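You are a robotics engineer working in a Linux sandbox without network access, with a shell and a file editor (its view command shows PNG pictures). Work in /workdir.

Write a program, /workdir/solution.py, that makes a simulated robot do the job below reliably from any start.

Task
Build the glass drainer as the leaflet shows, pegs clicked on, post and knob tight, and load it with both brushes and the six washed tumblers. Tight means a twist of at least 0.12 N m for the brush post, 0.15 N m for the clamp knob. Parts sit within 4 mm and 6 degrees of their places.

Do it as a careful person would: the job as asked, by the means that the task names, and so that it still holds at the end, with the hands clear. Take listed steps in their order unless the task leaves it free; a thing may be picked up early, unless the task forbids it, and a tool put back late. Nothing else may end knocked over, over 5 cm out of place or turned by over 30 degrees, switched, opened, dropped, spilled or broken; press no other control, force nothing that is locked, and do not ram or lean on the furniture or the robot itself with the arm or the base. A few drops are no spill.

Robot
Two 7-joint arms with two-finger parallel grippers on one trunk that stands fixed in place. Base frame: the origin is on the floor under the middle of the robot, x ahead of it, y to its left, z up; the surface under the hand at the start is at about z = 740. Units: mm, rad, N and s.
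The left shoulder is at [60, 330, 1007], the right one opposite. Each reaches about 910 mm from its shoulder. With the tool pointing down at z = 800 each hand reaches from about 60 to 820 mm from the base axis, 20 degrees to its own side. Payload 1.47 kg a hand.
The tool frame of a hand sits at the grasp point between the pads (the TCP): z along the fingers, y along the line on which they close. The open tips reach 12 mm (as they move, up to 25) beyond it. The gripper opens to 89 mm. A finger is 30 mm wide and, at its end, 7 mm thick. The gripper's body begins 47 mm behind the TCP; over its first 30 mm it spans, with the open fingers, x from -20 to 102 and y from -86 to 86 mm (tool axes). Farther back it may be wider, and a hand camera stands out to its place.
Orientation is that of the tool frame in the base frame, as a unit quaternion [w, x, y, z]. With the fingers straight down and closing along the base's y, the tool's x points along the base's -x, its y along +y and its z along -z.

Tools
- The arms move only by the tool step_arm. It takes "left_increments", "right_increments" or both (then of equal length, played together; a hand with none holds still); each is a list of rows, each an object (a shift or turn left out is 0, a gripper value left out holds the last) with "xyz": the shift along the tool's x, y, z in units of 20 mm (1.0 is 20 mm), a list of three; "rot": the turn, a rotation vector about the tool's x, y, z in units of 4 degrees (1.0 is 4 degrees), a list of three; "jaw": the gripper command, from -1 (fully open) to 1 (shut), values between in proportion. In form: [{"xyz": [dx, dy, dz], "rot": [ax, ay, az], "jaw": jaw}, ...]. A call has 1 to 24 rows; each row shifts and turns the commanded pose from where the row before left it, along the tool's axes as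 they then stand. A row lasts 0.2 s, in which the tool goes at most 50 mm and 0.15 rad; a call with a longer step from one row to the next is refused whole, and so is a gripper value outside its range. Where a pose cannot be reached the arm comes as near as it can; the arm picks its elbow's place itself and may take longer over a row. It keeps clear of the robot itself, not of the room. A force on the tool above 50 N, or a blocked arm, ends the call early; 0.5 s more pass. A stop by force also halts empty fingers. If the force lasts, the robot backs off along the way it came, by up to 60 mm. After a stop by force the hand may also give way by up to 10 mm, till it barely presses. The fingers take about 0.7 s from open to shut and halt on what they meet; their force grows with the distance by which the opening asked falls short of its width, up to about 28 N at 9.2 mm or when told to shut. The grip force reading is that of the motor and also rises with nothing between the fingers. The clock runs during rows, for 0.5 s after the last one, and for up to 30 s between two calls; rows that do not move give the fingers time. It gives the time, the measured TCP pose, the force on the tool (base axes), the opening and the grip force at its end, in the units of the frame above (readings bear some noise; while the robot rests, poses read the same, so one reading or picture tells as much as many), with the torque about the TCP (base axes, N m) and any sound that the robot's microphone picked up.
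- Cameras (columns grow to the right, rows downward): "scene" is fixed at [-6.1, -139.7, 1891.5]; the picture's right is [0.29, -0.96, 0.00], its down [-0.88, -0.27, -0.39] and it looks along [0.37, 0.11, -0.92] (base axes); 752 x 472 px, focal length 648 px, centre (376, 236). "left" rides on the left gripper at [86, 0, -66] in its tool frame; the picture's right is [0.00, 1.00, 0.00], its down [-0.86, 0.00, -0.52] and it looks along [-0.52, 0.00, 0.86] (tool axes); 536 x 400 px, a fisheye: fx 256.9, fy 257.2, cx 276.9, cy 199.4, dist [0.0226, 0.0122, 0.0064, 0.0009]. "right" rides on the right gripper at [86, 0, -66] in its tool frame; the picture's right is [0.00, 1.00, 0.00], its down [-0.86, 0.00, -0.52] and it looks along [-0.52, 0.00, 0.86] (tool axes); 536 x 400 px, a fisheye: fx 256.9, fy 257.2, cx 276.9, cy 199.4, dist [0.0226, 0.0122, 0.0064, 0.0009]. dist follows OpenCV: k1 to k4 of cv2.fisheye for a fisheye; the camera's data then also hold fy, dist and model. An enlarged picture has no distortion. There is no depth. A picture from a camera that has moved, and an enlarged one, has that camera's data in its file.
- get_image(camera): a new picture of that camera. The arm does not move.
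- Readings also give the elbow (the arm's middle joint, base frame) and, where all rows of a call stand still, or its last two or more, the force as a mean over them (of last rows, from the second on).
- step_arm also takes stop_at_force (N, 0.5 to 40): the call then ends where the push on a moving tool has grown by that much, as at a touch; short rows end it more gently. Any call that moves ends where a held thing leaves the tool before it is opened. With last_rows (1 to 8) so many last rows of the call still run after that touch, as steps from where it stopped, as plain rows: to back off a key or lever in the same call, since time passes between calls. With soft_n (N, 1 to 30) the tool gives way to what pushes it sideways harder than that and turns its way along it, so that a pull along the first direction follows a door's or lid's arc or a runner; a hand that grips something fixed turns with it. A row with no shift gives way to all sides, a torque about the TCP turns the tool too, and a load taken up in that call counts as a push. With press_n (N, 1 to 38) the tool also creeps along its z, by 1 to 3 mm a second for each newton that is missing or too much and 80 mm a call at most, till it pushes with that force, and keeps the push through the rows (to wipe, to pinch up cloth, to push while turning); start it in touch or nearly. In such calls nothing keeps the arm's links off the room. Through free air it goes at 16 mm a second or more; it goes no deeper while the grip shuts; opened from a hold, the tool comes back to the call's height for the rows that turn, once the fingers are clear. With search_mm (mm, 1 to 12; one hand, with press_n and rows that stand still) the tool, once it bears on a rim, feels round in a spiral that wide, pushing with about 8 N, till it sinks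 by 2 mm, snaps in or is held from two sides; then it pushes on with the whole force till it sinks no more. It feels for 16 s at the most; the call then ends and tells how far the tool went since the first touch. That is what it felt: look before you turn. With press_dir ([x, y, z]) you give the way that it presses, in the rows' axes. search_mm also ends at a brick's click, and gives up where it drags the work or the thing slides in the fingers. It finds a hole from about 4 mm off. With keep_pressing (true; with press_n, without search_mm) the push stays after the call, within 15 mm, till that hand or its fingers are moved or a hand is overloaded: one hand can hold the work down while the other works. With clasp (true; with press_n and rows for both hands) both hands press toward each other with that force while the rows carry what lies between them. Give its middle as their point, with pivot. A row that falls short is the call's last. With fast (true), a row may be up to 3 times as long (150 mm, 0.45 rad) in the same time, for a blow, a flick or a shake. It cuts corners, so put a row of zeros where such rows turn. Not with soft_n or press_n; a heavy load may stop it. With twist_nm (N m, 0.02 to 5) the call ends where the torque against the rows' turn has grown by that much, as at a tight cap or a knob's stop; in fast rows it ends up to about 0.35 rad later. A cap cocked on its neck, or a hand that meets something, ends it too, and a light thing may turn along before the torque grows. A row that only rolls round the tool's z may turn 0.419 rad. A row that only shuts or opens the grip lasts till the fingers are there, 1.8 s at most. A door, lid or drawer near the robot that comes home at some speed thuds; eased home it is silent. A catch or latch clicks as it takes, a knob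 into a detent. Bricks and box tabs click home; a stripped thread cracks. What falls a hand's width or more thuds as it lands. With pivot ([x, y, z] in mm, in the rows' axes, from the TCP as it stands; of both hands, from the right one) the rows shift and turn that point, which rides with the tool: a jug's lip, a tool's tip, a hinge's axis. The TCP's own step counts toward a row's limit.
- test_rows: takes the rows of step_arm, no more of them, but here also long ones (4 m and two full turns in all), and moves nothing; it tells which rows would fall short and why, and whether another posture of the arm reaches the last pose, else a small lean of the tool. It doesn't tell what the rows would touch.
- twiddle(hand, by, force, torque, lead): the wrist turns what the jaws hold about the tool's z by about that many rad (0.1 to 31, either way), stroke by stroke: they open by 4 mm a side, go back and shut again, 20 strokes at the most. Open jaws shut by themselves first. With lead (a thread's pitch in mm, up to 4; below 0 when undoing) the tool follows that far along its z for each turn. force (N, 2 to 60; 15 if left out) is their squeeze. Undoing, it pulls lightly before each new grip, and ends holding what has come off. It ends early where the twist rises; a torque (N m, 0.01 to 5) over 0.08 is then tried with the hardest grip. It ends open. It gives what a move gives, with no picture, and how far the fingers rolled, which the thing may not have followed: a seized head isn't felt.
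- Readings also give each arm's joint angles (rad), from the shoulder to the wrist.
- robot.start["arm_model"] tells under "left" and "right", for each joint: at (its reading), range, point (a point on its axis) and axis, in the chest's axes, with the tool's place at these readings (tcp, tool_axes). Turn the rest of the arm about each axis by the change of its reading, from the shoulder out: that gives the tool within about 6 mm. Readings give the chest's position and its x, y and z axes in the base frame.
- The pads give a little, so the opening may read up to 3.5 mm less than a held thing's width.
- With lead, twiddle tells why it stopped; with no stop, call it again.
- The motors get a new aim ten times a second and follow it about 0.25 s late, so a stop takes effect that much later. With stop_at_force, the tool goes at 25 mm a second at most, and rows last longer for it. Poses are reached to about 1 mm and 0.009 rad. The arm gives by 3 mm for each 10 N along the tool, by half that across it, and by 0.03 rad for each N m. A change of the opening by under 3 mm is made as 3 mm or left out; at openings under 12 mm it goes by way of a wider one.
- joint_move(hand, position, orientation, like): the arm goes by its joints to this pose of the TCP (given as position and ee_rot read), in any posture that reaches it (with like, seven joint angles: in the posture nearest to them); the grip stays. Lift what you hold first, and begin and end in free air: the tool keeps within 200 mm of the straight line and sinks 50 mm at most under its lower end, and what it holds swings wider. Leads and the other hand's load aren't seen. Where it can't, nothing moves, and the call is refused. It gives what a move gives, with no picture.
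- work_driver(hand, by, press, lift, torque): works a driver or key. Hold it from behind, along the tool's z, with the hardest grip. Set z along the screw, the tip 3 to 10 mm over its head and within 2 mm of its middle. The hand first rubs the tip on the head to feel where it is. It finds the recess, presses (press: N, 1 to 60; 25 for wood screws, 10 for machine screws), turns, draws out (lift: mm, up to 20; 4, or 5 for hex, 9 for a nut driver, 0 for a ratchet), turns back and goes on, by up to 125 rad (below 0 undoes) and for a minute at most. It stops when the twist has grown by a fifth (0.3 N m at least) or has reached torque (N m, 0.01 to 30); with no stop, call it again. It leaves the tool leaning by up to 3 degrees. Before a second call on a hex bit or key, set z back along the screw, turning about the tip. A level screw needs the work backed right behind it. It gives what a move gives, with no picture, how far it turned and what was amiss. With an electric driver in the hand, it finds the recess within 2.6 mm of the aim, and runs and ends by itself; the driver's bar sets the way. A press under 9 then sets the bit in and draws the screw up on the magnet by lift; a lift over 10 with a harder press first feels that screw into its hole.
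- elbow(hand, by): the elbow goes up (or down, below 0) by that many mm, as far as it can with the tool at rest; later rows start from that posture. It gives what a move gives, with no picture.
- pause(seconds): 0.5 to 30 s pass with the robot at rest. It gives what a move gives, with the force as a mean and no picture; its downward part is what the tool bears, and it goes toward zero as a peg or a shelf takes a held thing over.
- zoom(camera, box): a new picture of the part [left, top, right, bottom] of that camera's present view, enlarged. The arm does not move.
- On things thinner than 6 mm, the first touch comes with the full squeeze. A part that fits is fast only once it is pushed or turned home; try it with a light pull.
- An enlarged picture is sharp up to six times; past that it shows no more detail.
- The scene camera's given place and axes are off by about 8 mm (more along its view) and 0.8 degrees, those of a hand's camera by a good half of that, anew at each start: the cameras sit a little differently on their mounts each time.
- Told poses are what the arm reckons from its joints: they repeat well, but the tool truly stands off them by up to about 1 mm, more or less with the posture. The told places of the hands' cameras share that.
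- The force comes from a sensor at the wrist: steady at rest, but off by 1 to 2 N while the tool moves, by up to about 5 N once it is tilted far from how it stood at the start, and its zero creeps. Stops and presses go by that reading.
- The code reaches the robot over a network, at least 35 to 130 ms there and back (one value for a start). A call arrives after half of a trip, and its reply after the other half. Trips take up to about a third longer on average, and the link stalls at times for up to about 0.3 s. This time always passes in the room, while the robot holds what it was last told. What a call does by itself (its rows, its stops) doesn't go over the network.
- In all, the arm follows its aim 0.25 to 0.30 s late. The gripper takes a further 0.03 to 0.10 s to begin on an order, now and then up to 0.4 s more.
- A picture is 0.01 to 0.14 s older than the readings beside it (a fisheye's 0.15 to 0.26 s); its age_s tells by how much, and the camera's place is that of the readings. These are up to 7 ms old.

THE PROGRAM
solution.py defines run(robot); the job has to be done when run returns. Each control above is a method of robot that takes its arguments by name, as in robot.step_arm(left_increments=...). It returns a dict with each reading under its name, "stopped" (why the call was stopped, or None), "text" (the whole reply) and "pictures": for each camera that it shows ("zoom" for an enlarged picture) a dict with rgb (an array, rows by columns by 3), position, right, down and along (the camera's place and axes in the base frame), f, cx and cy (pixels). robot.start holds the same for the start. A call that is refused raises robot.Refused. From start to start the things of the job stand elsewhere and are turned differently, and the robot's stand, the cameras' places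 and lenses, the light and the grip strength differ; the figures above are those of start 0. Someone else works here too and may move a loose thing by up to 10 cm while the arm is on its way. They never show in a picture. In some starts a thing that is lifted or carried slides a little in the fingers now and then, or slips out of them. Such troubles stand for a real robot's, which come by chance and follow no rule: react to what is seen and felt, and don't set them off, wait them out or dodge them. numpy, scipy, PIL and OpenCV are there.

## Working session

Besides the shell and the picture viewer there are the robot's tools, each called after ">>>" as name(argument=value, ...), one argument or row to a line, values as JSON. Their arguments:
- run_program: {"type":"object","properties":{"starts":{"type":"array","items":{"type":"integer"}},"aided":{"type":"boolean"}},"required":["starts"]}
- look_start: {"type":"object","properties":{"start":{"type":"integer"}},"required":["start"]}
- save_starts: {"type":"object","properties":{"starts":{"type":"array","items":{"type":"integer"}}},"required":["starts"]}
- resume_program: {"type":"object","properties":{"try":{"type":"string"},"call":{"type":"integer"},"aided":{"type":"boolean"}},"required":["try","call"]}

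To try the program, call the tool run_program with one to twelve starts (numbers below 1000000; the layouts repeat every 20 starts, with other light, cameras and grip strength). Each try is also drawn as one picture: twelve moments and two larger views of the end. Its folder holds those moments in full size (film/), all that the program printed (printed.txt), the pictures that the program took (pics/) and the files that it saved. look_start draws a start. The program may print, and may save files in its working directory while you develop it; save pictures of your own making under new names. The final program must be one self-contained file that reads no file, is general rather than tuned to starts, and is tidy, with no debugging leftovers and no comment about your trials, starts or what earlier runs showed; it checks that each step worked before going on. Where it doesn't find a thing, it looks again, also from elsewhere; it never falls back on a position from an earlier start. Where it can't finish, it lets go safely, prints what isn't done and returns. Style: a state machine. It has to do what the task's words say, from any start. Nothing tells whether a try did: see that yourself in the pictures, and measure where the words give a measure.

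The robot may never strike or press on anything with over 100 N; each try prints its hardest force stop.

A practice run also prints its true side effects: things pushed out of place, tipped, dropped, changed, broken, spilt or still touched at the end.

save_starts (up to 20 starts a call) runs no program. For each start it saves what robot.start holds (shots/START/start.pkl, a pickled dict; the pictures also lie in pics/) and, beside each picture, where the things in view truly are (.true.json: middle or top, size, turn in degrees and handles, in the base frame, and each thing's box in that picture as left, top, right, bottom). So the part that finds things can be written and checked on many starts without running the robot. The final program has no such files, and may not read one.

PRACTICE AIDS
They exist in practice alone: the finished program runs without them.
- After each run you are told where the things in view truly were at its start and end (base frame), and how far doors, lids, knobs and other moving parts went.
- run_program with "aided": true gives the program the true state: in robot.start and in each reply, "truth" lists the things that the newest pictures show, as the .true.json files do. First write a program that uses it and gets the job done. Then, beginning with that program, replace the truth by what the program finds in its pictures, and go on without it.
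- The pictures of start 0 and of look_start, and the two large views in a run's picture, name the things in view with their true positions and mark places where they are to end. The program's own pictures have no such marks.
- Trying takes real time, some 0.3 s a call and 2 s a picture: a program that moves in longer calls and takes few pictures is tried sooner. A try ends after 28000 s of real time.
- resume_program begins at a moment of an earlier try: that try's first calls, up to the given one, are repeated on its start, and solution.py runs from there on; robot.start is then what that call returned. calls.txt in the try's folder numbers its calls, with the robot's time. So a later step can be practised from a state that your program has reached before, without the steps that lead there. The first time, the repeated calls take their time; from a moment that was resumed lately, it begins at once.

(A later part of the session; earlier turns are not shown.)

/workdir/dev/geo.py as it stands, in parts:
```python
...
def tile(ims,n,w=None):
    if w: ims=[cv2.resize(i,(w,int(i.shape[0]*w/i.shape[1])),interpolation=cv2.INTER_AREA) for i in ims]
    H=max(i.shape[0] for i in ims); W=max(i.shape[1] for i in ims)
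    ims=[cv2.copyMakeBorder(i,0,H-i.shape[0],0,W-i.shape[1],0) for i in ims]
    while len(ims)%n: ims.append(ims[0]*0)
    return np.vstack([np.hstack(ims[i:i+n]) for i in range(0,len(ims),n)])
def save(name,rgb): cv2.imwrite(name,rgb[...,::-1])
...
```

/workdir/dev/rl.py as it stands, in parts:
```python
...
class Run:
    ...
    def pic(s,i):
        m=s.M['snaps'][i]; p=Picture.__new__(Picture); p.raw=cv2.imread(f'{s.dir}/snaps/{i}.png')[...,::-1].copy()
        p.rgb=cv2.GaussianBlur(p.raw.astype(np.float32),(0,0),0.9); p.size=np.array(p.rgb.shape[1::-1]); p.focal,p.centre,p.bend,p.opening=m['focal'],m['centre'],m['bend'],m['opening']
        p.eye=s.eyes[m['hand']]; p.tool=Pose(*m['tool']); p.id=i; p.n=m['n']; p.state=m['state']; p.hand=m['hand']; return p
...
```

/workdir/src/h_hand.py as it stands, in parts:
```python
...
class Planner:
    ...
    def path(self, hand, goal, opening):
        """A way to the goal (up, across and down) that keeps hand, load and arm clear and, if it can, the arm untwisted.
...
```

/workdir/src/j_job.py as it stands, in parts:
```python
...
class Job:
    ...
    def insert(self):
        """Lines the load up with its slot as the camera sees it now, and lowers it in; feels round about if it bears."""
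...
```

```bash
cd /workdir; cat src/h_hand.py
```

```text
# --------------------------------------------------------------------------- hands

IN_GRIP = (6, 6, 0.5, 0.7, 0.7, 6)
THREAD_LEAD = 1.25


@lru_cache(maxsize=None)
def hand_points(opening):
    """Points over the hand and the margin that each is given; the finger ends are known best."""
    boxes = hand_boxes(opening)
    parts = [box_points(box, 10 if box[2, 1] > 0 else 15) for box in boxes]
    return np.vstack(parts), np.concatenate([np.full(len(part), 0.0 if box[2, 1] > 0 else 4.0)
                                             for part, box in zip(parts, boxes)])


class Hand(Arm):
    """An arm with its camera and its load: a Thing whose pose is in the tool frame."""

    def __init__(self, link, name):
        super().__init__(link, name)
        data = link.robot.start["pictures"][name]
        self.eye = Eye(data, self.pose)
        self.lens = Picture(data, self.eye, self.pose.p, self.opening)
        self.load, self.load_width = None, 0.0
        self.home = Pose([490, 670 * self.side, 1040], downward(40 * DEG * self.side))

    def snap(self, box=None):
        self.link.settle()
        if box is None:
            data = self.link.call("get_image", camera=self.name)["pictures"][self.name]
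        else:
            data = self.link.call("zoom", camera=self.name, box=[int(edge) for edge in box])["pictures"]["zoom"]
        picture = Picture(data, self.eye, self.pose.p, self.opening)
        self.aim = picture.tool
        return picture

    def close_up(self, points):
        """An enlarged picture of these points, which are given in the tool frame."""
        pixels = self.lens.project(self.eye.mount.inverse()(points))
        half = min(np.ptp(pixels, axis=0).max() / 2 + 25, 150)
        middle = np.clip((pixels.min(0) + pixels.max(0)) / 2, half, self.lens.size - half)
        return self.snap(np.r_[middle - half, middle + half])

    @property
    def holds(self):
        return self.load is not None and abs(self.opening - self.load_width) < 4

    @property
    def carried(self):
        return Thing(self.load.kind, self.aim @ self.load.pose)

    def look_at_load(self):
        """Measures how the load lies between the fingers now; it may have slid or swung."""
        picture, kind = self.close_up(self.load.skin), self.load.kind
        pads = picture.tool @ Pose((tip_reach(self.opening) - 10) * Z, np.array([X, Z, -Y]).T)
        for error in (3, 9, 18):
            pose, support = fit_pose(kind, picture.tool @ self.load.pose, [picture], error, IN_GRIP, pads)
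            if support > 0.55:
                self.load.pose = picture.tool.inverse() @ pose
                return True
        return False

    def spin(self, angle):
        """Runs a part along its thread by that angle, or till it gets stiff; returns how far."""
        limit = {"torque": 0.06} if angle > 0 else {}
        reply = self.link.call("twiddle", hand=self.name, by=angle, lead=np.sign(angle) * THREAD_LEAD, force=20, **limit)
        self.aim = self.pose
        return float(reply["fingers rolled"])

    def wrench(self, torque):
        """Grips and turns on in small steps; returns the twist that was reached, which may fall short of the torque."""
        self.link.settle()
        zero, twist, turned = self.reading("moment")[2], 0.0, 0.0
        self.grip(0)
        while twist < torque and turned < 50:
            step = 3.0 if twist < 0.115 else 1.3
            self.play([self.aim @ Pose(R=turn(step * DEG * Z))], still=2)
            twist, turned = self.reading("moment")[2] - zero, turned + step
        return twist


# --------------------------------------------------------------------------- planning

NEVER = np.inf
HOVER, TRAVEL_GAP, ROOMY, ELBOW_ROOM = 25.0, 18.0, 22.0, 90.0
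MOST_LEAN = 63 * DEG
EASY, MOST_TWIST = 100, 1.3
LOW_FIRST, HIGH_FIRST = (40, 65, 90, 115, 140, 165, 195, 230, 285), (150, 195, 230, 285, 115, 80, 40)


def lean_of(pose):
    return np.arccos(np.clip(-pose.axis[2], -1, 1))


def awkwardness(hand, points):
    """How far (mm) the points lie outside the ring round the shoulder in which the arm works freely, or across the body."""
    ring = np.abs(np.linalg.norm((points - hand.shoulder)[..., :2], axis=-1) - 465) - 115
    return np.maximum(ring, 0) + 0.7 * np.maximum(-hand.side * points[..., 1], 0)


def raises(kind, grip):
    """Whether a part can be stood on the table from this grip; with a pitch below 0 the camera goes down."""
    return -35 * DEG - kind.lean < grip.pitch < MOST_LEAN + kind.lean


def cheapest(options):
    return min(options, key=lambda option: option[0], default=(NEVER, None))


class Take:
    """A way for one hand to take one thing."""

    def __init__(self, hand, thing, grip, pose):
        self.hand, self.thing, self.grip = hand, thing, grip
        self.held = pose.inverse() @ thing.pose
        self.opening = grip.opening

    @property
    def pose(self):
        return self.thing.pose @ self.held.inverse()


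class Goal:
    """Where the tool lets go of its load: in a slot or, with none, on the table."""

    def __init__(self, pose, held, slot=None):
        self.part, self.slot = pose @ held, slot
        self.approach = HOVER + (slot.depth if slot else 0)

    def pose(self, held):
        return self.part @ held.inverse()


def rise_over(thing, pose):
    """How far a hand at this pose has to rise to have its finger tips over the thing."""
    return thing.skin[:, 2].max() + HOVER - pose(25 * Z)[2] + 15 * np.sin(lean_of(pose))


class Planner:
    """Chooses hands, grips, places and paths that are in reach and keep clear of everything."""

    def __init__(self, scene, hands):
        self.scene, self.hands, self.spoilt, self.crowded = scene, hands, [], []
        self.things, self.bounds, self.robot = [], None, {}

    def refresh(self):
        self.things = self.scene.things
        self.bounds = np.array([thing.bounds for thing in self.things]).reshape(-1, 2, 3)
        for hand, other in zip(self.hands, self.hands[::-1]):
            centres, radii = other.chain.spheres(other.posture(other.home)[0])
            bases = [level(arm.shoulder, z) for arm in (hand, other) for z in (780, 860, 940)]
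            self.robot[hand] = (np.vstack([centres, other.home(-70 * Z), bases]),
                                np.r_[radii + 20, 130, np.full(3, 75), np.full(3, 100)])

    def gaps(self, hand, points, margins):
        """The room between some spheres and the table, the robot and each thing."""
        lows, highs = (np.ascontiguousarray(points.T) + sign * (margins + ROOMY) for sign in (-1, 1))
        low, high = lows.min(1), highs.max(1)
        centres, radii = self.robot[hand]
        near = np.linalg.norm(np.clip(centres, low, high) - centres, axis=1) < radii
        gaps = np.full(2 + len(self.things), ROOMY)
        gaps[-1] = low[2] + ROOMY - self.scene.table
        gaps[-2] = (cdist(centres[near], points) - radii[near, None] - margins).min(initial=ROOMY)
        for i in np.flatnonzero(np.all((self.bounds[:, 0] < high) & (self.bounds[:, 1] > low), axis=1)):
            near = np.all((self.bounds[i, 0, :, None] < highs) & (self.bounds[i, 1, :, None] > lows), axis=0)
            if near.any():
                gaps[i] = (self.things[i].distance(points[near]) - margins[near]).min()
        return gaps

    def arm_gaps(self, hand, joints):
        centres, radii = hand.chain.spheres(joints)
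        return self.gaps(hand, centres[4:], radii[4:])

    def rate(self, hand, pose, opening, rise):
        """The cost of having the hand at this pose and of going straight up from it."""
        if norm(pose(-200 * Z) - hand.shoulder) > 790:
            return NEVER
        points, margins = hand_points(round(opening))
        gaps = self.gaps(hand, pose(points), margins)
        if gaps.min() < 1.2:
            return NEVER
        joints, slack = hand.posture(pose)
        if slack > 0.1:
            slack = min(slack, hand.chain.follow(joints, [pose.shifted(rise * Z)])[1])
        if slack < 0.1:
            return NEVER
        gaps = np.min([gaps, self.arm_gaps(hand, joints), self.gaps(hand, pose(points) + rise / 2 * Z, margins)], axis=0)
        if gaps.min() < 1.2:
            return NEVER
        spoilt = sum(who is hand and norm(bad.p - pose.p) < 80 and norm(turn_vector(bad.R.T @ pose.R)) < 0.5
                     for who, bad in self.spoilt)
        return ((np.maximum(ROOMY - gaps, 0) ** 2).sum() / 12 + 80 * max(0.55 - slack, 0) + 2 * abs(joints[6])
                + 4 * abs(joints[4]) + 60 * max(0.3 - joints[5], 0) + 0.4 * lean_of(pose) / DEG + 0.1 * awkwardness(hand, pose.p) + 60 * spoilt)

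    def grasp(self, thing, grip, spin):
        """The tool's pose for a grip, drawn back so that the finger tips stay off the ground."""
        pose = thing.pose @ spin @ grip.pose
        if lean_of(pose) > MOST_LEAN or abs(pose.R[2, 1]) > 0.3:
            return None
        lowest = min(pose(hand_points(round(width))[0][hand_points(round(width))[1] == 0])[:, 2].min()
                     for width in (grip.width, grip.opening))
        back = max(0, self.scene.ground(thing.middle) + 2 - lowest) / -pose.axis[2]
        return pose.shifted(-back * pose.axis) if back < grip.bite - 1 else None

    def take(self, hand, thing, grip):
        """The cost and the best way of taking the thing with that hand and grip."""
        poses = [self.grasp(thing, grip, spin) for spin in thing.kind.spins]
        cost, pose = cheapest((self.rate(hand, pose, grip.opening, rise_over(thing, pose)), pose)
                              for pose in poses if pose)
        return cost + grip.risk, pose and Take(hand, thing, grip, pose)

    def allows(self, take):
        self.refresh()
        return self.rate(take.hand, take.pose, take.opening, rise_over(take.thing, take.pose)) < NEVER

    def takes(self, thing, grips):
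        takes = [self.take(hand, thing, grip) for hand in self.hands for grip in grips]
        return sorted([option for option in takes if option[0] < NEVER], key=lambda option: option[0])

    def into_slot(self, hand, held, width, slot):
        """The cost and goal of fitting a part that is held like this."""
        poses = [self.scene.seat(slot) @ spin @ held.inverse() for spin in slot.kind.spins]
        cost, pose = cheapest((self.rate(hand, pose, width + LET_GO, slot.depth + HOVER), pose)
                              for pose in poses if lean_of(pose) < slot.kind.tilt + 2.5 * DEG)
        return cost, pose and Goal(pose, held, slot)

    def finish_costs(self, slot):
        """What it costs each hand to fit a part that it finds standing."""
        plain = [grip for grip in slot.kind.grips if 0 <= grip.pitch <= min(slot.kind.tilt, 31 * DEG)]
        return {hand: min(self.into_slot(hand, grip.pose.inverse(), grip.width, slot)[0] for grip in plain)
                for hand in self.hands}

    def free_spots(self, thing, room, onward):
        """Places on the table with that much room, best first; onward gives each hand's cost of going on from one."""
        cells = Chart([], self.scene.table, TABLE_LOW, TABLE_HIGH, 35).cells.reshape(-1, 3)
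        cells = cells[self.scene.open_ground(cells) & (self.scene.inset(cells) > room + 30)]
        for crowded in self.crowded:
            cells = cells[crowded.distance(cells) > room + ELBOW_ROOM + 20]
        free = np.min([other.distance(cells + z * Z) for other in self.things if other is not thing for z in (10, 30)], axis=0)
        costs = np.min([cost + 0.4 * awkwardness(hand, cells) for hand, cost in onward.items()], axis=0)
        costs += 0.02 * np.linalg.norm(cells - thing.pose.p, axis=1) + 0.4 * np.maximum(room + 55 - free, 0)
        return [(costs[i], cells[i]) for i in np.argsort(costs) if free[i] > room + 20 and costs[i] < NEVER]

    def onto_table(self, hand, thing, held, width, finish, standing):
        """The cost and goal of setting a part down, standing or lying, where it is better to be had."""
        kind, pitch = thing.kind, np.arctan2(held.axis[0], -held.axis[2])
        lying = np.sign(pitch) * np.arccos(np.clip(kind.rests[-1].axis[2] / np.hypot(*held.axis[::2]), -1, 1))
        tip = np.clip(pitch, -kind.lean, kind.lean) if standing else lying
        if abs(pitch - tip) > MOST_LEAN or (abs(held.axis[1]) > 0.2 if standing else kind.rests[-1].axis[2] > 0.9):
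            return NEVER, None
        skin = held(kind.shape.skin) @ downward(0, pitch - tip).T
        middle = (skin.min(0) + skin.max(0)) / 2
        offset, room = -level(middle, skin[:, 2].min()), np.hypot(*(skin - middle).T[:2]).max()
        onward = {other: cost + 12 * (other is not hand) for other, cost in finish.items()} if standing else {hand: 0}
        options = []
        for cost, spot in self.free_spots(thing, room, onward)[:90]:
            if len(options) == 3:
                break
            poses = [Pose(spot + turn(side * Z) @ offset, downward(side, pitch - tip)) for side in np.arange(0, 360, 20) * DEG]
            rated = [(self.rate(hand, pose, width + SPREAD, 2 * HOVER), pose) for pose in poses]
            if not standing:
                rated = [(here + self.raising_cost(hand, self.scene.settled(kind, pose @ held)), pose)
                         for here, pose in rated if here < NEVER]
            here, pose = cheapest(rated)
            if here < NEVER:
                options.append((cost + here, Goal(pose, held)))
        return cheapest(options)

    def raising_cost(self, hand, thing):
        return min(self.take(hand, thing, grip)[0] for grip in thing.kind.grips if raises(thing.kind, grip))

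    def direct(self, thing, slot):
        """The cheapest take that leads straight into the slot; pitched grips are tried as far as they may be cheaper."""
        best = NEVER, None, None
        for grip in thing.kind.grips:
            if abs(grip.pitch) <= thing.kind.tilt and best[0] > 15 + abs(grip.pitch) / DEG:
                for cost, take in self.takes(thing, [grip]):
                    more, goal = self.into_slot(take.hand, take.held, grip.width, slot)
                    best = cheapest([best, (cost + more, take, goal)])
        return best

    def staged(self, thing, finish, standing):
        """The cheapest take that leads to a better place on the table."""
        options = []
        grips = [grip for grip in thing.kind.grips if raises(thing.kind, grip) or not standing]
        for cost, take in self.takes(thing, grips):
            if len(options) < 2:
                more, goal = self.onto_table(take.hand, thing, take.held, take.grip.width, finish, standing)
                options += [(cost + more, take, goal)] if goal else []
        return cheapest(options)

    def fetch(self, things, slot):
        """The cost, take and goal that bring one of the things into the slot, or else nearer to it."""
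        best = NEVER, None
        for thing in things:
            best = cheapest([best, self.direct(thing, slot)])
            if best[0] < EASY:
                return best
        finish = self.finish_costs(slot)
        for standing in (True, False):
            for thing in things if standing or best[0] == NEVER else ():
                cost, *option = self.staged(thing, finish, standing)
                best = cheapest([best, (cost + 30, *option)])
                if best[0] < 2 * EASY:
                    return best
        return best

    def aside(self, thing):
        """The cost, take and goal that get a thing out of the way."""
        anywhere = dict.fromkeys(self.hands, 0)
        standing = self.staged(thing, anywhere, True)
        return standing if standing[0] < NEVER else self.staged(thing, anywhere, False)

    def ways(self, slot):
        """What may be done next for the slot, the most pressing first: clear the tray, fetch a part, make room round one."""
        loose, in_the_way, self.crowded = self.scene.loose, self.scene.obstacles(slot), []
        for thing in loose:
            if thing in in_the_way or self.scene.ground(thing.middle) > self.scene.table:
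                fits = thing.kind is slot.kind and in_the_way in ([], [thing])
                yield self.fetch([thing], slot) if fits else self.aside(thing)
        if in_the_way:
            return
        parts = [thing for thing in loose if thing.kind is slot.kind]
        parts.sort(key=lambda thing: min(awkwardness(hand, thing.pose.p) + 0.1 * norm(thing.pose.p - hand.shoulder)
                                         for hand in self.hands) - 1000 * thing.upright)
        yield self.fetch(parts, slot)
        pairs = [(part.distance(other.skin).min(), part, other) for part in parts for other in loose if other not in parts]
        for gap, part, neighbour in sorted(pairs, key=lambda pair: pair[0]):
            if gap < ELBOW_ROOM:
                self.crowded = [part]
                yield self.aside(neighbour)

    def plan(self, slot):
        self.refresh()
        for cost, *take_and_goal in self.ways(slot):
            if cost < NEVER:
                return take_and_goal
        raise Setback(f"no {slot.kind.name} is to be had")

    def new_goal(self, hand, slot, fit):
        """Where to go with the load as it is held now; fit tells whether it may go into the slot."""
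        self.refresh()
        held, width = hand.load.pose, hand.load_width
        fit = fit and hand.load.kind is slot.kind and not self.scene.obstacles(slot)
        goal = self.into_slot(hand, held, width, slot)[1] if fit else None
        for standing in (True, False):
            goal = goal or self.onto_table(hand, hand.carried, held, width, self.finish_costs(slot), standing)[1]
        if not goal:
            raise Setback(f"there is no place for the {hand.load.kind.name}")
        return goal

    def viewpoint(self, hand, target, distance, side, pitch=0.0):
        """A pose that looks at the target, swung toward the shoulder as far as the reach needs."""
        self.refresh()
        R = downward(side, pitch)
        away = -R @ (hand.eye.told.R @ [0, -0.14, 0.99] * distance + hand.eye.told.p)
        for angle in range(0, 50, 10):
            swung = turn(angle * DEG * unit(cross(Z, hand.shoulder - target)))
            pose = Pose(target + swung @ away, swung @ R)
            if self.rate(hand, pose, FULL_OPENING, 0) < 45:
                return pose
        return None

    def path(self, hand, goal, opening):
        """A way to the goal (up, across and down) that keeps hand, load and arm clear and, if it can, the arm untwisted.

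        A load goes low, so that it does not fall far if it slips; an empty hand goes over all loose parts.
        """
        self.refresh()
        points, margins = hand_points(round(opening))
        if hand.load:
            points, margins = np.vstack([points, hand.load.skin]), np.r_[margins, np.zeros(len(hand.load.skin))]
        beacons = ((hand.aim.p + goal.p) / 2, goal), (hand.aim.p, hand.aim), (goal.p, goal)
        detours = [[Pose(level(hand.shoulder + radius * unit(flat(beacon - hand.shoulder)), min(hand.aim.p[2], goal.p[2])),
                         downward(bearing(like.R[:, 1]) + np.pi / 2))] for beacon, like in beacons for radius in (560, 430)]
        ways = []
        for detour in [[]] + detours:
            tours = (self.tour(hand, [self.lifted(hand, pose, points, rise) for pose in (hand.aim, *detour, goal)],
                               goal, points, margins) for rise in (LOW_FIRST if hand.load else HIGH_FIRST))
            ways += islice(filter(None, tours), 1)
            if ways and ways[-1][0] < MOST_TWIST:
                break
        if not ways:
            raise Setback(f"there is no way for the {hand.name} hand")
        return cheapest(ways)[1]

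    def lifted(self, hand, pose, points, rise):
        """The pose with these points that high over the table, or as high as the arm reaches."""
        lifts = np.arange(self.scene.table + rise - pose(points)[:, 2].min(), 0, -20)
        return next((high for high in (pose.shifted(lift * Z) for lift in lifts) if hand.posture(high)[1] > 0.15), pose)

    def tour(self, hand, stops, goal, points, margins):
        """The arm's twist at the end and the poses through the stops; only the climb and the descent may be tight."""
        poses, joints, across = [], hand.joints, []
        for leg, (start, end) in enumerate(zip([hand.aim] + stops, stops + [goal])):
            if norm(end.p - start.p) > 0.1 or norm(end.R - start.R) > 1e-3:
                route, track, slack = hand.route(start, joints, end, step=36 if hand.load else ROW_MM)
                if slack < min(0.05, hand.chain.slack(hand.joints) - 0.02):
                    return None
                across += zip([start] + route, route, track) if 0 < leg < len(stops) else []
                poses, joints = poses + route + [end], track[-1]
        for before, after, posture in across:
            gaps = [self.gaps(hand, cloud, margins) for cloud in (before(points), (before(points) + after(points)) / 2)]
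            *things, robot, table = np.min(gaps + [self.arm_gaps(hand, posture) + 6], axis=0)
            if min([table] + things) < TRAVEL_GAP or robot < 0:
                return None
        return hand.twist(joints, goal), poses or [goal]
```

```bash
cd /workdir; for r in runs/02[2-9]_* runs/03* runs/041_*; do if grep -q "plate's holes" $r/log.txt 2>/dev/null; then echo "== $r"; grep -E "twiddle|fit [0-9]+ plate .* e(4|10) |plate's holes|gap (plate|knob)" $r/log.txt | sed -E 's/ +/ /g; s/tool-d.*rot/rot/; s/\{.*\}//' | cut -c1-210 | tail -n +3; fi; done 2>&1 | tail -110
```

```text
 fit 67 plate pic93 e10 sup 0.94 rot [ 0.2 -0. 0.2] at [371. 447. 753.1]
 fit 69 plate pic102 e10 sup 0.94 rot [0.2 0. 0.2] at [370.8 449.3 753.1]
 gap plate 5N before 2.7 after 2.7 off [ 0.3 -0. ]
 fit 73 plate pic105 e4 sup 0.87 rot [-0.1 -0. 0.7] at [456.2 217.4 856.5]
 gap knob 5N before 9.6 after 9.6 off [0.5 0.1]
 #572 t1221 twiddle L  [457.3 216.9 898.5] w 47.5 F [0.9 0.1 1.2] Mz 0.00 fingers rolled: 18.85 | strokes: 7
 #592 t1308 twiddle L  [456.8 217.5 894.8] w 47.3 F [0.9 0.1 1.4] Mz 0.00 fingers rolled: 15.708 | strokes: 6
 #612 t1352 twiddle L  [451.6 214.2 894.7] w 46.1 F [1. 0. 0.6] Mz 0.00 the twist at the fingers rolled: 1.1 | strokes: 3 | stopped: the twist at the wrist rose to the torque asked for
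 fit 80 plate pic118 e10 sup 0.90 rot [-0.2 -0. 1. ] at [451.7 213.4 856.5]
>> the plate's holes are 1.7 mm off their places
== runs/039_start44
 fit 103 plate pic90 e10 sup 0.94 rot [-0. -0. 0.2] at [309.2 327.1 753.3]
 gap plate 5N before 2.5 after 2.4 off [0.2 0.4]
 fit 107 plate pic93 e4 sup 0.84 rot [ 0. 0. -0.2] at [ 500.4 -137.7 856.6]
 gap knob 5N before 10.3 after 10.2 off [ 0.2 -0.2]
 #487 t1070 twiddle R  [ 500.6 -138.8 896.5] w 47.5 F [-0.1 -0.3 0.1] Mz 0.02 fingers rolled: 18.151 | strokes: 7
 #507 t1154 twiddle R  [ 499.5 -139.1 893.9] w 46.9 F [ 0.2 -0.2 0. ] Mz 0.02 fingers rolled: 15.359 | strokes: 6
 #527 t1199 twiddle R  [ 500. -140.2 893.1] w 45.9 F [-0.1 -0.5 0. ] Mz 0.02 the twist at the fingers rolled: 2.217 | strokes: 3 | stopped: the twist at the wrist rose to the torque asked for
 fit 112 plate pic97 e10 sup 0.80 rot [ 0. 0. -0.3] at [ 499.7 -139.6 856.5]
>> the plate's holes are 0.9 mm off their places
== runs/039_start45
 fit 52 plate pic60 e10 sup 0.91 rot [-0. -0. -0.2] at [398.1 269.6 753.5]
 gap plate 5N before 1.6 after 1.6 off [ 0.4 -0. ]
 fit 56 plate pic63 e4 sup 0.82 rot [-0. 0. 0.1] at [ 613.4 -187.3 857. ]
 gap knob 5N before 9.4 after 9.4 off [ 0.3 -0.6]
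 #395 t866 twiddle R  [ 613.8 -188.7 898.6] w 47.7 F [-0.4 0. 0.2] Mz 0.01 fingers rolled: 18.326 | strokes: 7
 #415 t952 twiddle R  [ 614.9 -190.1 893.5] w 47.7 F [-0.8 -0.1 0.2] Mz 0.00 fingers rolled: 15.359 | strokes: 6
 #435 t997 twiddle R  [ 613.9 -190.6 892.2] w 47.2 F [-0.3 -0.2 0. ] Mz 0.01 the twist at the fingers rolled: 1.972 | strokes: 3 | stopped: the twist at the wrist rose to the torque asked for
 fit 61 plate pic67 e10 sup 0.72 rot [ 0. -0. -0.1] at [ 614.7 -189.7 856.7]
>> the plate's holes are 1.0 mm off their places
== runs/039_start47
 fit 54 plate pic62 e10 sup 0.91 rot [ 0. -0. 0.1] at [389. 260.6 753.1]
 gap plate 5N before 2.0 after 2.0 off [-0.3 0.2]
 fit 58 plate pic65 e4 sup 0.87 rot [-0.1 -0. 0.4] at [ 551.9 -129.6 856.6]
 gap knob 5N before 9.9 after 9.9 off [ 0.6 -0.6]
 #385 t837 twiddle R  [ 551.8 -130.8 898.4] w 48.0 F [-0.8 -0.6 0.1] Mz 0.00 fingers rolled: 17.977 | strokes: 7
 #405 t922 twiddle R  [ 551.5 -131.2 895.1] w 48.0 F [-0.4 -0.4 0.2] Mz -0.01 fingers rolled: 15.533 | strokes: 6
 #425 t975 twiddle R  [ 551.7 -132.1 894. ] w 47.7 F [-0.6 -1. 0.1] Mz -0.01 the twist at the fingers rolled: 2.845 | strokes: 4 | stopped: the twist at the wrist rose to the torque asked for
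 fit 63 plate pic69 e10 sup 0.80 rot [-0.1 -0. 0.4] at [ 551.3 -130.4 856.6]
>> the plate's holes are 0.6 mm off their places
== runs/039_start60
 fit 49 plate pic55 e10 sup 0.90 rot [-0. 0. -0.3] at [258.1 302.9 752.8]
 gap plate 5N before 2.4 after 2.3 off [0.2 0.7]
 fit 53 plate pic58 e4 sup 0.85 rot [ 0. 0. -0.1] at [ 480.3 -140.8 856.1]
 gap knob 5N before 10.1 after 10.1 off [ 0.1 -0.4]
 #388 t887 twiddle R  [ 480.4 -141.2 897. ] w 48.0 F [0.1 0.5 0.6] Mz -0.02 fingers rolled: 17.802 | strokes: 7
 #408 t979 twiddle R  [ 480.2 -141.4 893.7] w 47.5 F [0. 0.8 0.2] Mz -0.02 fingers rolled: 15.708 | strokes: 6
 #428 t1037 twiddle R  [ 479.6 -141.8 893. ] w 47.2 F [0.6 0.5 0.4] Mz -0.01 the twist at the fingers rolled: 2.862 | strokes: 4 | stopped: the twist at the wrist rose to the torque asked for
 fit 58 plate pic62 e10 sup 0.85 rot [ 0. 0. -0.1] at [ 480.7 -141.1 856.2]
>> the plate's holes are 0.4 mm off their places
== runs/041_start48
 fit 50 plate pic58 e10 sup 0.90 rot [ 0. 0. -0.1] at [462.6 322.7 752.9]
 gap plate 5N before 3.7 after 3.6 off [0. 0.]
 fit 54 plate pic61 e4 sup 0.82 rot [ 0.1 0. -0.4] at [601. -74.1 856.3]
 gap knob 5N before 9.6 after 9.6 off [ 0.4 -0.7]
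 #409 t902 twiddle L  [601.1 -75. 894.1] w 46.8 F [ 0.7 -0.4 0.2] Mz 0.00 fingers rolled: 19.373 | strokes: 7
 #429 t989 twiddle L  [600.7 -74.7 890. ] w 46.8 F [ 1.1 -0.5 0.1] Mz 0.00 fingers rolled: 15.359 | strokes: 6
 #449 t1033 twiddle L  [599.7 -74.9 890.5] w 46.1 F [ 1. -0.5 -0.3] Mz -0.01 the twist at the fingers rolled: 1.606 | strokes: 3 | stopped: the twist at the wrist rose to the torque asked for
 fit 59 plate pic65 e10 sup 0.80 rot [-0. 0.1 2.1] at [599.7 -74.5 856.2]
>> the plate's holes are 2.4 mm off their places
== runs/041_start49
 fit 181 plate pic159 e10 sup 0.93 rot [ 0. -0. 0.1] at [385.6 313.1 753.2]
 gap plate 5N before 4.7 after 4.6 off [ 0.6 -0.3]
 fit 185 plate pic162 e4 sup 0.82 rot [ 0. -0.1 -0.8] at [535.7 -79.7 856.4]
 gap knob 5N before 9.8 after 9.8 off [0.3 0. ]
 #692 t1492 twiddle R  [536.5 -78.8 897.7] w 46.9 F [-0.4 0.3 -0.5] Mz 0.02 fingers rolled: 17.802 | strokes: 7
 #712 t1576 twiddle R  [535.6 -79.5 897.5] w 45.9 F [-0.6 -0.2 -0.8] Mz 0.01 fingers rolled: 15.533 | strokes: 6
 #732 t1632 twiddle R  [535.7 -79.6 895.7] w 45.9 F [-0.5 -0.2 -0.7] Mz 0.02 the twist at the fingers rolled: 2.793 | strokes: 4 | stopped: the twist at the wrist rose to the torque asked for
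 fit 190 plate pic166 e10 sup 0.81 rot [ 1.1 0. -6.5] at [535.5 -79.5 856.6]
>> the plate's holes are 6.7 mm off their places
== runs/041_start50
 fit 51 plate pic55 e10 sup 0.96 rot [-0.1 0. 0.1] at [449. 374.8 753.1]
 gap plate 5N before 1.7 after 1.7 off [ 0. -0.3]
 fit 55 plate pic58 e4 sup 0.84 rot [ 0. 0. -0.3] at [551.5 -93.8 856.6]
 gap knob 5N before 9.4 after 9.4 off [ 0.1 -1. ]
 #392 t891 twiddle L  [550.1 -95.6 897.7] w 47.6 F [0.7 0.6 0.6] Mz 0.00 fingers rolled: 19.548 | strokes: 7
 #412 t981 twiddle L  [549.3 -94. 891.6] w 47.6 F [1. 0.6 0. ] Mz -0.01 fingers rolled: 15.359 | strokes: 6
 #432 t1024 twiddle L  [546.5 -94.6 890.1] w 46.8 F [0.8 0.1 0.5] Mz -0.01 the twist at the fingers rolled: 1.955 | strokes: 3 | stopped: the twist at the wrist rose to the torque asked for
 fit 60 plate pic62 e10 sup 0.89 rot [-0. 0. 0.1] at [549.4 -93.3 856.4]
>> the plate's holes are 1.1 mm off their places
== runs/041_start51
 fit 54 plate pic58 e10 sup 0.89 rot [-0. -0. -0.1] at [349.3 345.8 752.8]
 gap plate 5N before 4.3 after 4.2 off [ 0.2 -0.1]
 fit 66 plate pic63 e4 sup 0.84 rot [-0.1 0. 0.6] at [521.7 -17.1 856.2]
 gap knob 5N before 9.7 after 9.7 off [-0.2 -0.6]
 #407 t885 twiddle L  [522.5 -17.5 896.2] w 47.2 F [ 0.3 -0.3 0.3] Mz -0.02 fingers rolled: 19.548 | strokes: 7
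 #427 t968 twiddle L  [520.8 -17.7 891.3] w 47.2 F [ 0.2 -0.1 0.4] Mz -0.02 fingers rolled: 15.359 | strokes: 6
 #447 t1010 twiddle L  [520.3 -18.2 890.7] w 46.8 F [0.1 0. 0.7] Mz -0.01 the twist at the fingers rolled: 1.902 | strokes: 3 | stopped: the twist at the wrist rose to the torque asked for
 fit 71 plate pic67 e10 sup 0.80 rot [-0.1 -0. 0.8] at [521.2 -18. 856.2]
>> the plate's holes are 1.9 mm off their places
== runs/041_start52
 fit 57 plate pic59 e10 sup 0.94 rot [-0. 0. 0.2] at [294.9 309.3 753.2]
 gap plate 5N before 2.4 after 2.3 off [0. 0.6]
 fit 61 plate pic62 e4 sup 0.80 rot [-0. -0. 0.1] at [442.9 69.1 856.6]
 gap knob 5N before 10.3 after 10.3 off [ 0.5 -0.1]
 #426 t916 twiddle L  [442.5 68.8 898. ] w 48.1 F [-0.4 -0.2 0. ] Mz 0.03 fingers rolled: 19.722 | strokes: 7
 #446 t1002 twiddle L  [441.9 68.7 895.2] w 48.1 F [-0.2 0.2 0.1] Mz 0.03 fingers rolled: 15.359 | strokes: 6
 #466 t1045 twiddle L  [441.1 68.8 894.9] w 48.5 F [-0.2 0. 0. ] Mz 0.03 the twist at the fingers rolled: 1.501 | strokes: 3 | stopped: the twist at the wrist rose to the torque asked for
 fit 66 plate pic66 e10 sup 0.79 rot [-0.1 0. 0.8] at [442.3 69.2 856.4]
>> the plate's holes are 1.4 mm off their places
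== runs/041_start53
 fit 48 plate pic65 e10 sup 0.91 rot [0.1 0. 0.1] at [450.6 280. 753.1]
 gap plate 5N before 1.3 after 1.2 off [ 0.2 -0.2]
 fit 52 plate pic68 e4 sup 0.87 rot [0. 0. 0.1] at [ 588.1 -176.6 856.3]
 gap knob 5N before 10.3 after 10.3 off [ 0.2 -0.5]
 #415 t892 twiddle R  [ 586.8 -178.5 897.8] w 47.7 F [ 0. -0.1 0.5] Mz 0.02 fingers rolled: 18.326 | strokes: 7
 #435 t978 twiddle R  [ 586.9 -178.6 894.3] w 47.7 F [ 0.1 -0.1 0.2] Mz 0.03 fingers rolled: 15.359 | strokes: 6
 #455 t1023 twiddle R  [ 586.3 -179.8 892.9] w 48.0 F [ 0.2 -0.2 0.4] Mz 0.03 the twist at the fingers rolled: 1.955 | strokes: 3 | stopped: the twist at the wrist rose to the torque asked for
 fit 57 plate pic72 e10 sup 0.78 rot [-0. -0. 0.1] at [ 587.1 -178.8 856.5]
>> the plate's holes are 0.8 mm off their places
```

```bash
cd /workdir; cat src/d_parts.py
```

```text
# --------------------------------------------------------------------------- shapes and parts

FLOOR = 10.8
STUDS = np.array([[-125.1 + 82.05 * i, side * 43.0, FLOOR] for side in (1, -1) for i in range(3)])
RINGS = np.array([[124.7, side * 54.3, FLOOR] for side in (1, -1)])
THREAD = np.array([124.7, 0, FLOOR])
SPREAD, LET_GO = 22.0, 14.0


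class Solid:
    """A solid of revolution about z, given by (radius, height) from the bottom up."""

    MARGIN = 130

    def __init__(self, *profile):
        self.profile = np.array(profile, float)
        self.radii, self.heights = self.profile.T + [[0], [1e-6]] * np.arange(len(profile))
        self.length = self.heights[-1]

    def radius(self, height):
        return np.interp(height, self.heights, self.radii, left=0, right=0)

    @cached_property
    def distances(self):
        """Signed distances over radius and height, every half millimetre."""
        radius, height = np.meshgrid(np.arange(0, self.radii.max() + self.MARGIN, 0.5),
                                     np.arange(-self.MARGIN, self.length + self.MARGIN, 0.5), indexing="ij")
        inside = radius < self.radius(height)
        return (ndimage.distance_transform_edt(~inside) - ndimage.distance_transform_edt(inside)) / 2

    def distance(self, points):
        cells = np.hypot(points[..., 0], points[..., 1]), points[..., 2] + self.MARGIN
        return self.distances[tuple(np.clip(2 * cell + 0.5, 0, size - 1).astype(int)
                                    for cell, size in zip(cells, self.distances.shape))]

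    @cached_property
    def skin(self):
        heights = np.unique(np.r_[self.heights, np.arange(self.heights[0], self.length, 12.0)])
        return np.vstack([circle(height * Z, self.radius(height), 12)[0] for height in heights])

    def outline(self, eye):
        """The rims and flanks that graze the sight lines from the eye."""
        parts = []
        for radius, height in self.profile:
            points, tangents = circle(height * Z, radius, int(np.clip(2 * radius, 12, 40)))
            parts.append((points, tangents * np.sign(eye[2] - height)))
        out, away = unit(flat(eye)), max(norm(flat(eye)), 1e-6)
        for (r0, h0), (r1, h1) in zip(self.profile, self.profile[1:]):
            cosine = (r0 + (r1 - r0) * (eye[2] - h0) / (h1 - h0)) / away if h1 - h0 > 3 else 1
            for sense in (1, -1) if abs(cosine) < 1 else ():
                spoke = cosine * out + sense * np.sqrt(1 - cosine ** 2) * cross(Z, out)
                ends = [r0 * spoke + h0 * Z, r1 * spoke + h1 * Z][::sense]
                parts.append(segments((*ends, 1 + int((h1 - h0) / 4))))
        points, tangents = joined(*parts)
        probes = points[:, None] + unit(points - eye)[:, None] * np.sinh(np.linspace(-5, 5, 90))[:, None] * 1.5
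        buried = np.hypot(probes[..., 0], probes[..., 1]) < self.radius(probes[..., 2]) - 0.05
        return points[~buried.any(1)], tangents[~buried.any(1)]

    def sketch(self, middles, axes):
        """For many poses in a camera's frame: a few points and tangents on the flanks and the end rims."""
        middles, axes = np.float32(middles)[:, None], np.float32(axes)[:, None]
        side = np.float32(unit(cross(axes, middles)))
        frames = np.concatenate([side, cross(axes, side), axes], axis=1)
        heights = np.tile(np.linspace(0.1, 0.9, 5) * self.length, 2)
        flanks = np.outer(self.radius(heights) * np.repeat([1, -1], 5), X) + np.outer(heights, Z), np.tile(Z, (10, 1))
        ends = [circle(height * Z, radius, max(3, int(radius / 3))) for radius, height in self.profile[[0, -1]]]
        points, tangents = joined(flanks, *ends)
        return middles + np.float32(points - self.length / 2 * Z) @ frames, np.float32(tangents) @ frames

    def depth(self, axes):
        """How far its lowest point is under its middle."""
        return (self.radii * np.hypot(*axes.T[:2])[:, None] - (self.heights - self.length / 2) * axes[:, 2:]).max(1)

    @property
    def inverted(self):
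        return Pose(self.length * Z, turn(np.pi * Y))

    def lying(self, first, second):
        """How it rests on a level top when these two points of its profile bear."""
        (r0, h0), (r1, h1) = self.profile[[first, second]]
        dip = np.arctan2(r0 - r1, h1 - h0)
        return Pose((r0 * np.cos(dip) + h0 * np.sin(dip)) * Z, turn((np.pi / 2 + dip) * Y))


class Slab:
    """A box with its length along x; holes are given by x and radius."""

    def __init__(self, length, width, bottom, top, holes=()):
        self.middle = (bottom + top) / 2 * Z
        self.half = np.array([length, width, top - bottom]) / 2
        self.length, self.holes = top, holes

    def distance(self, points):
        return box_distance(points, self.middle, self.half)

    @cached_property
    def skin(self):
        return box_points(np.c_[self.middle - self.half, self.middle + self.half], 12)

    def outline(self, eye):
        """Seen from above: of each side the top edge, or the bottom edge where that side faces the eye."""
        points, tangents = rectangle(*2 * self.half[:2], self.length, 6)
        facing = ((eye - points) * cross(tangents, Z)).sum(1) > 0
        points[facing] -= 2 * self.half[2] * Z
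        parts = [(points, tangents)]
        for x, radius in self.holes:
            centre = x * X + self.length * Z
            points, tangents = circle(centre, -radius, 24)
            near = (points - centre) @ unit(flat(eye - centre)) > 0.3 * radius
            parts.append((points[near], tangents[near]))
        return joined(*parts)


def box_distance(points, middle, half):
    beyond = np.abs(points - middle) - half
    return np.linalg.norm(np.maximum(beyond, 0), axis=-1) + np.minimum(beyond.max(-1), 0)


class TrayShape(Slab):
    """Its x points to the brush end."""

    def covers(self, points):
        return np.all(np.abs(points[..., :2]) < self.half[:2], axis=-1)

    def distance(self, points):
        outer = super().distance(points)
        hollow = box_distance(points, (FLOOR + 50) * Z, [self.half[0] - 8, self.half[1] - 8, 50])
        studs = box_distance(points[..., None, :], np.vstack([STUDS, THREAD]), [4, 4, 13]).min(-1)
        return np.minimum(np.maximum(outer, -hollow), studs)

    def outline(self, eye):
        points, tangents = rectangle(*2 * self.half[:2], self.length, 9)
        far = ((eye - points) * cross(tangents, Z)).sum(1) < 0
        return points[far], tangents[far]


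class Tent:
    """The leaflet: its bottom edge runs along x, and it leans back toward y."""

    FRONT, RIDGE, BACK = np.array([[0, -97.5, 0], [0, 47.5, 260], [0, 97.5, 0]])
    HALF = 210 * X
    length = RIDGE[2]
    skin = np.linspace(np.linspace([FRONT, BACK] - HALF, [FRONT, BACK] + HALF, 12),
                       np.linspace([RIDGE] - HALF, [RIDGE] + HALF, 12), 8).reshape(-1, 3)

    def distance(self, points):
        front = (points - self.RIDGE) @ unit(cross(X, self.RIDGE - self.FRONT))
        back = (points - self.RIDGE) @ unit(cross(self.RIDGE - self.BACK, X))
        return np.max([front, back, np.abs(points[..., 0]) - self.HALF[0], points[..., 2] - self.length], axis=0)

    def outline(self, eye):
        left, right, rise = self.FRONT - self.HALF, self.FRONT + self.HALF, (self.RIDGE - self.FRONT) / 2
        return segments((left + rise, left, 10), (left, right, 30), (right, right + rise, 10))


class Grip:
    """The fingers across a part's axis, pitched from straight down that axis, with the tips bite mm past it."""

    def __init__(self, width, height, bite, pitch, spread=SPREAD):
        R = downward(0, pitch)
        self.width, self.bite, self.pitch, self.opening = width, bite, pitch, min(width + spread, FULL_OPENING)
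        self.play, self.risk = 3.5, 0
        self.pose = Pose(height * Z + (bite - tip_reach(width)) * R[:, 2], R)


class Snatch(Grip):
    """A last resort for a lying part: a grip that is lifted and swung about the vertical. Any hold will do."""

    def __init__(self, width, height, pitch, rest, lift, angle):
        super().__init__(width, height, 15, pitch * DEG)
        up = rest.R[2]
        self.pose = Pose(height * Z + lift * up, turn(angle * up)) @ self.pose.shifted(-height * Z)
        self.play, self.risk = width - 3, 120


def both_ways(degrees):
    return sorted({sign * angle * DEG for angle in degrees for sign in (1, -1)}, key=abs)


def grips(width, low, bite, *degrees):
    """Grips that leave the part free below the height low."""
    return [Grip(width, low + bite * max(np.cos(pitch), 0) + 15 * abs(np.sin(pitch)), bite, pitch)
            for pitch in both_ways(degrees)]


def across(width, height, *degrees):
    """Grips at that height which serve to turn a lying part round, or to get it out of a corner."""
    return [Grip(width, height, 10 if width < 45 else 15, pitch, 12) for pitch in both_ways(degrees)]


class Kind:
    """A kind of thing.

    It is found by its colour (on the painted part of its shape) and by edges of its tint, in one of its rests.
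    It is fitted with the tool pitched by tilt at most, and stands up by itself when let go at up to lean.
    """

    def __init__(self, name, shape, colour, tint, painted=None, rests=(), grips=(), tilt=0, lean=0):
        self.name, self.shape, self.colour, self.tint, self.painted = name, shape, colour, tint, painted or shape
        self.rests, self.grips, self.tilt, self.lean = [Pose(), *rests], grips, tilt * DEG, lean * DEG
        self.spins = [Pose(R=turn(angle * DEG * Z)) for angle in range(0, 360, 15 if isinstance(shape, Solid) else 180)]


HANDLE = ((4.4, 66), (10.7, 75), (10.7, 84), (15.4, 84), (15.4, 86.7), (8.7, 86.7), (8.7, 120), (7, 121.2))
PEG_SHAPE = Solid((20.9, 0), (20.9, 3), (6.8, 14), (6.8, 54), (4.8, 57))
PEG_LYING = PEG_SHAPE.lying(1, 3)
POST_SHAPE = Solid((13.8, 0), (13.8, 3), (10, 11), (10, 104.7), (3.9, 104.7), (3.9, 123.8))
BRUSH_SHAPE = Solid((10.4, 0), (10.4, 44.7), (2, 44.7), (2, 66), *HANDLE)
CUP_SHAPE = Solid((20.9, 0), (20.9, 21))
KNOB_SHAPE = Solid((15, 0), (15.5, 1), (15.5, 16.2), (12.9, 18.6))
TUMBLER_SHAPE = Solid((29.4, 0), (23.6, 80.5), (22, 82))
TUMBLER_LYING = TUMBLER_SHAPE.lying(0, 1)

TRAY = Kind("tray", TrayShape(339.6, 183.7, 0, 18), "white", BRIGHT)
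LEAFLET = Kind("leaflet", Tent(), "any", BRIGHT, painted=Slab(420, 195, -2, 2))
BLOCK = Kind("block", Slab(175.5, 52, 0, 40), "wood", None)
RIM = Kind("piece of the tray's rim", Slab(36, 7, 0, 18), "white", None)
RAIL = Kind("rail", Slab(12, 50, -13, 0), "wood", None)
PEG = Kind("peg", PEG_SHAPE, "black", DARK_OR_GREY, rests=[PEG_LYING], tilt=26, lean=23,
           grips=grips(13.8, 17, 7, 0, 12, 25, 70, 78, 85, 95, 105)
           + across(41.8, 1.5, 120, 135, 150, 165)
           + [Snatch(40, 1.5, 154, PEG_LYING, 7, angle) for angle in both_ways((18, 33, 48))]
           + [Snatch(60, 28, 154, PEG_LYING, 7, angle) for angle in both_ways((70, 90, 110))])
CUP = Kind("cup", CUP_SHAPE, "orange", WARM, rests=[CUP_SHAPE.lying(0, 1)],
           grips=grips(41.7, 10, 12, 0, 15, 30, 45, 60) + across(41.7, 10, 90, 120), tilt=46)
POST = Kind("post", POST_SHAPE, "any", None, rests=[POST_SHAPE.lying(1, 3)],
            grips=grips(19.6, 75, 15, 0, 15, 30, 60, 75, 90, 120), tilt=8)
PLATE = Kind("plate", Slab(147.5, 37.5, 0, 6.5, ((-54, 12), (54, 12))), "dull", DARK_OR_GREY, rests=[Pose(13 * Z)],
             grips=grips(38, -4, 8, 0, 12, 24, 36), tilt=37)
KNOB = Kind("knob", KNOB_SHAPE, "black", DARK_OR_GREY, rests=[KNOB_SHAPE.lying(1, 2)],
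            grips=grips(32, 4, 12, 0, 15, 30, 45, 60) + across(32, 9, 90, 120), tilt=8)
BRUSH = Kind("brush", BRUSH_SHAPE, "red", None, painted=Solid(*HANDLE), rests=[BRUSH_SHAPE.lying(0, 6)],
             grips=grips(17.4, 92, 15, 0, 15, 30, 45, 60, 75, 90) + across(30.8, 85, 90, 115, 135), tilt=76)
GREEN, CLEAR = (Kind(colour + " tumbler", TUMBLER_SHAPE, colour, None, tilt=61,
                     rests=[TUMBLER_SHAPE.inverted, TUMBLER_LYING],
                     grips=grips(50.5, 55, 15, 0, 15, 30, 45, 60) + across(56, 20, 120, 135, 150)
                     + [grip for height in range(12, 80, 10) for grip in across(60 - height / 7, height, 75, 90)]
                     + [Snatch(82, 40.5, 92, TUMBLER_LYING, 18, angle) for angle in both_ways([90])])
                for colour in ("green", "clear"))
```

```bash
cd /workdir; cat dev/rl.py; grep -E "twiddle" runs/041_*/log.txt | sed -E 's/ +/ /g; s/\{.*\}//; s/runs.//; s/.log.txt//' | cut -c1-220 | grep -v "w 4[5-8]"; ls runs/041_start49 runs/041_start49/film
```

```text
from lib import *
from t2 import over
KINDS={k.name:k for k in (TRAY,LEAFLET,BLOCK,RAIL,PEG,CUP,POST,PLATE,KNOB,BRUSH,GREEN,CLEAR)}
class Run:
    def __init__(s,pat):
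        s.dir=sorted(glob.glob('/workdir/runs/'+pat+'*'))[-1]; s.M=pickle.load(open(s.dir+'/meta.pkl','rb')); s.eyes={}
        for h,e in s.M['eyes'].items():
            E=Eye.__new__(Eye); E.told,E.mount,E.table=Pose(*e[:2]),Pose(*e[2:4]),e[4]; s.eyes[h]=E
    def pic(s,i):
        m=s.M['snaps'][i]; p=Picture.__new__(Picture); p.raw=cv2.imread(f'{s.dir}/snaps/{i}.png')[...,::-1].copy()
        p.rgb=cv2.GaussianBlur(p.raw.astype(np.float32),(0,0),0.9); p.size=np.array(p.rgb.shape[1::-1]); p.focal,p.centre,p.bend,p.opening=m['focal'],m['centre'],m['bend'],m['opening']
        p.eye=s.eyes[m['hand']]; p.tool=Pose(*m['tool']); p.id=i; p.n=m['n']; p.state=m['state']; p.hand=m['hand']; return p
    def fit(s,i):
        f=s.M['fits'][i]; return KINDS[f['kind']],Pose(*f['pose']),Pose(*f['out']),[s.pic(j) for j in f['pics']],f
    def show(s,i,k=1.5):
        kind,a,b,P,f=s.fit(i); im=over(P[0],[Thing(kind,b)],k); cv2.putText(im,f"{i} {kind.name} {f['state']} {f['sup']:.2f}",(5,15),0,0.5,(255,255,255),1); return im
    def scene(s,n):
        _,_,S=[x for x in s.M['states'] if x[0]<=n][-1]; sc=Scene(S['table']); T=[Thing(KINDS[k],Pose(p,R)) for k,p,R in S['things']]
        sc.border=S['border']; sc.tray,sc.leaflet=T[:2]; sc.blocks=[t for t in T if t.kind is BLOCK]; sc.rails=[t for t in T if t.kind is RAIL]; sc.loose=[t for t in T[2:] if t.kind not in (BLOCK,RAIL)]
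        for sl,f in zip(sc.slots,S['filled']): sl.filled=f
        for sl,f in zip(sc.slots,S.get('fast',[])): sl.fast=f
        for sl,q in zip(sc.slots,S.get('places',[])): sl.place=Pose(*q)
        return sc
if __name__=='__main__':
    R=Run(sys.argv[1]); ims=[R.show(int(i),1.2) for i in sys.argv[2:]]; save('/workdir/tmp/a.png',tile(ims,min(3,int(np.ceil(len(ims)**0.5)))))
041_start48: #331 t698 twiddle R  [600.3 -74.8 853.5] w 30.8 F [0.9 0.4 0.5] Mz -0.01 fingers rolled: 19.024 | strokes: 7
041_start48: #351 t753 twiddle R  [600.5 -76. 851.2] w 30.4 F [0.9 0.6 0.2] Mz 0.00 the twist at the fingers rolled: 5.044 | strokes: 4 | stopped: the twist at the wrist rose to the torque asked for
041_start49: #610 t1272 twiddle R  [537.3 -79.4 854.4] w 30.7 F [-0.4 0.4 -0.5] Mz 0.02 fingers rolled: 18.5 | strokes: 7
041_start49: #630 t1330 twiddle R  [537. -79.5 855.2] w 30.7 F [-0.7 0.6 -0.6] Mz 0.01 the twist at the fingers rolled: 5.044 | strokes: 4 | stopped: the twist at the wrist rose to the torque asked for
041_start50: #314 t676 twiddle R  [550.1 -94.6 850.1] w 30.8 F [ 0.6 0.3 -0.1] Mz -0.02 fingers rolled: 18.5 | strokes: 7
041_start50: #334 t733 twiddle R  [549.8 -94.7 848.1] w 30.8 F [ 0.5 0.4 -0.2] Mz -0.02 the twist at the fingers rolled: 5.044 | strokes: 4 | stopped: the twist at the wrist rose to the torque asked for
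041_start51: #328 t678 twiddle R  [523.5 -17.3 854.2] w 29.6 F [ 0.3 0.1 -0.2] Mz 0.00 fingers rolled: 18.326 | strokes: 7
041_start51: #348 t736 twiddle R  [523.1 -18.7 853.3] w 29.6 F [ 0.5 0.2 -0.5] Mz 0.00 the twist at the fingers rolled: 5.044 | strokes: 4 | stopped: the twist at the wrist rose to the torque asked for
041_start52: #347 t695 twiddle R  [443.8 68.1 854.7] w 30.7 F [-0.1 -0.5 0. ] Mz 0.01 fingers rolled: 18.326 | strokes: 7
041_start52: #367 t755 twiddle R  [444.4 67. 853.6] w 30.7 F [-0.8 -0.6 0.4] Mz 0.01 the twist at the fingers rolled: 5.253 | strokes: 4 | stopped: the twist at the wrist rose to the torque asked for
041_start53: #339 t682 twiddle R  [ 587.2 -178. 853.8] w 29.7 F [ 0.3 -0.2 0.2] Mz 0.03 fingers rolled: 18.5 | strokes: 7
041_start53: #359 t738 twiddle R  [ 587.4 -178.3 852.9] w 29.7 F [ 0.3 0. -0.1] Mz 0.03 the twist at the fingers rolled: 5.061 | strokes: 4 | stopped: the twist at the wrist rose to the torque asked for
runs/041_start49:
calls.txt
film
film.png
log.txt
meta.pkl
pics
printed.txt
snaps
solution.py
start.pkl

runs/041_start49/film:
00_0s.png
01_55s.png
02_110s.png
03_175s.png
04_280s.png
05_412s.png
06_669s.png
07_875s.png
08_1078s.png
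09_1339s.png
10_1576s.png
11_1927s.png
```

```bash
cd /workdir; rm -f tmp/*.png; cd dev; cat > /tmp/a.py <<'E'
import sys; sys.path.insert(0,'/workdir/dev')
from rl import *
R=Run('041_start49')
ims=[]
for i in (162,164,165,166):
    p=R.pic(i); ims.append(cv2.resize(p.raw,(536,400)))
save('/workdir/tmp/a.png',tile(ims,2))
E
python /tmp/a.py
```

```text
(no output)
```

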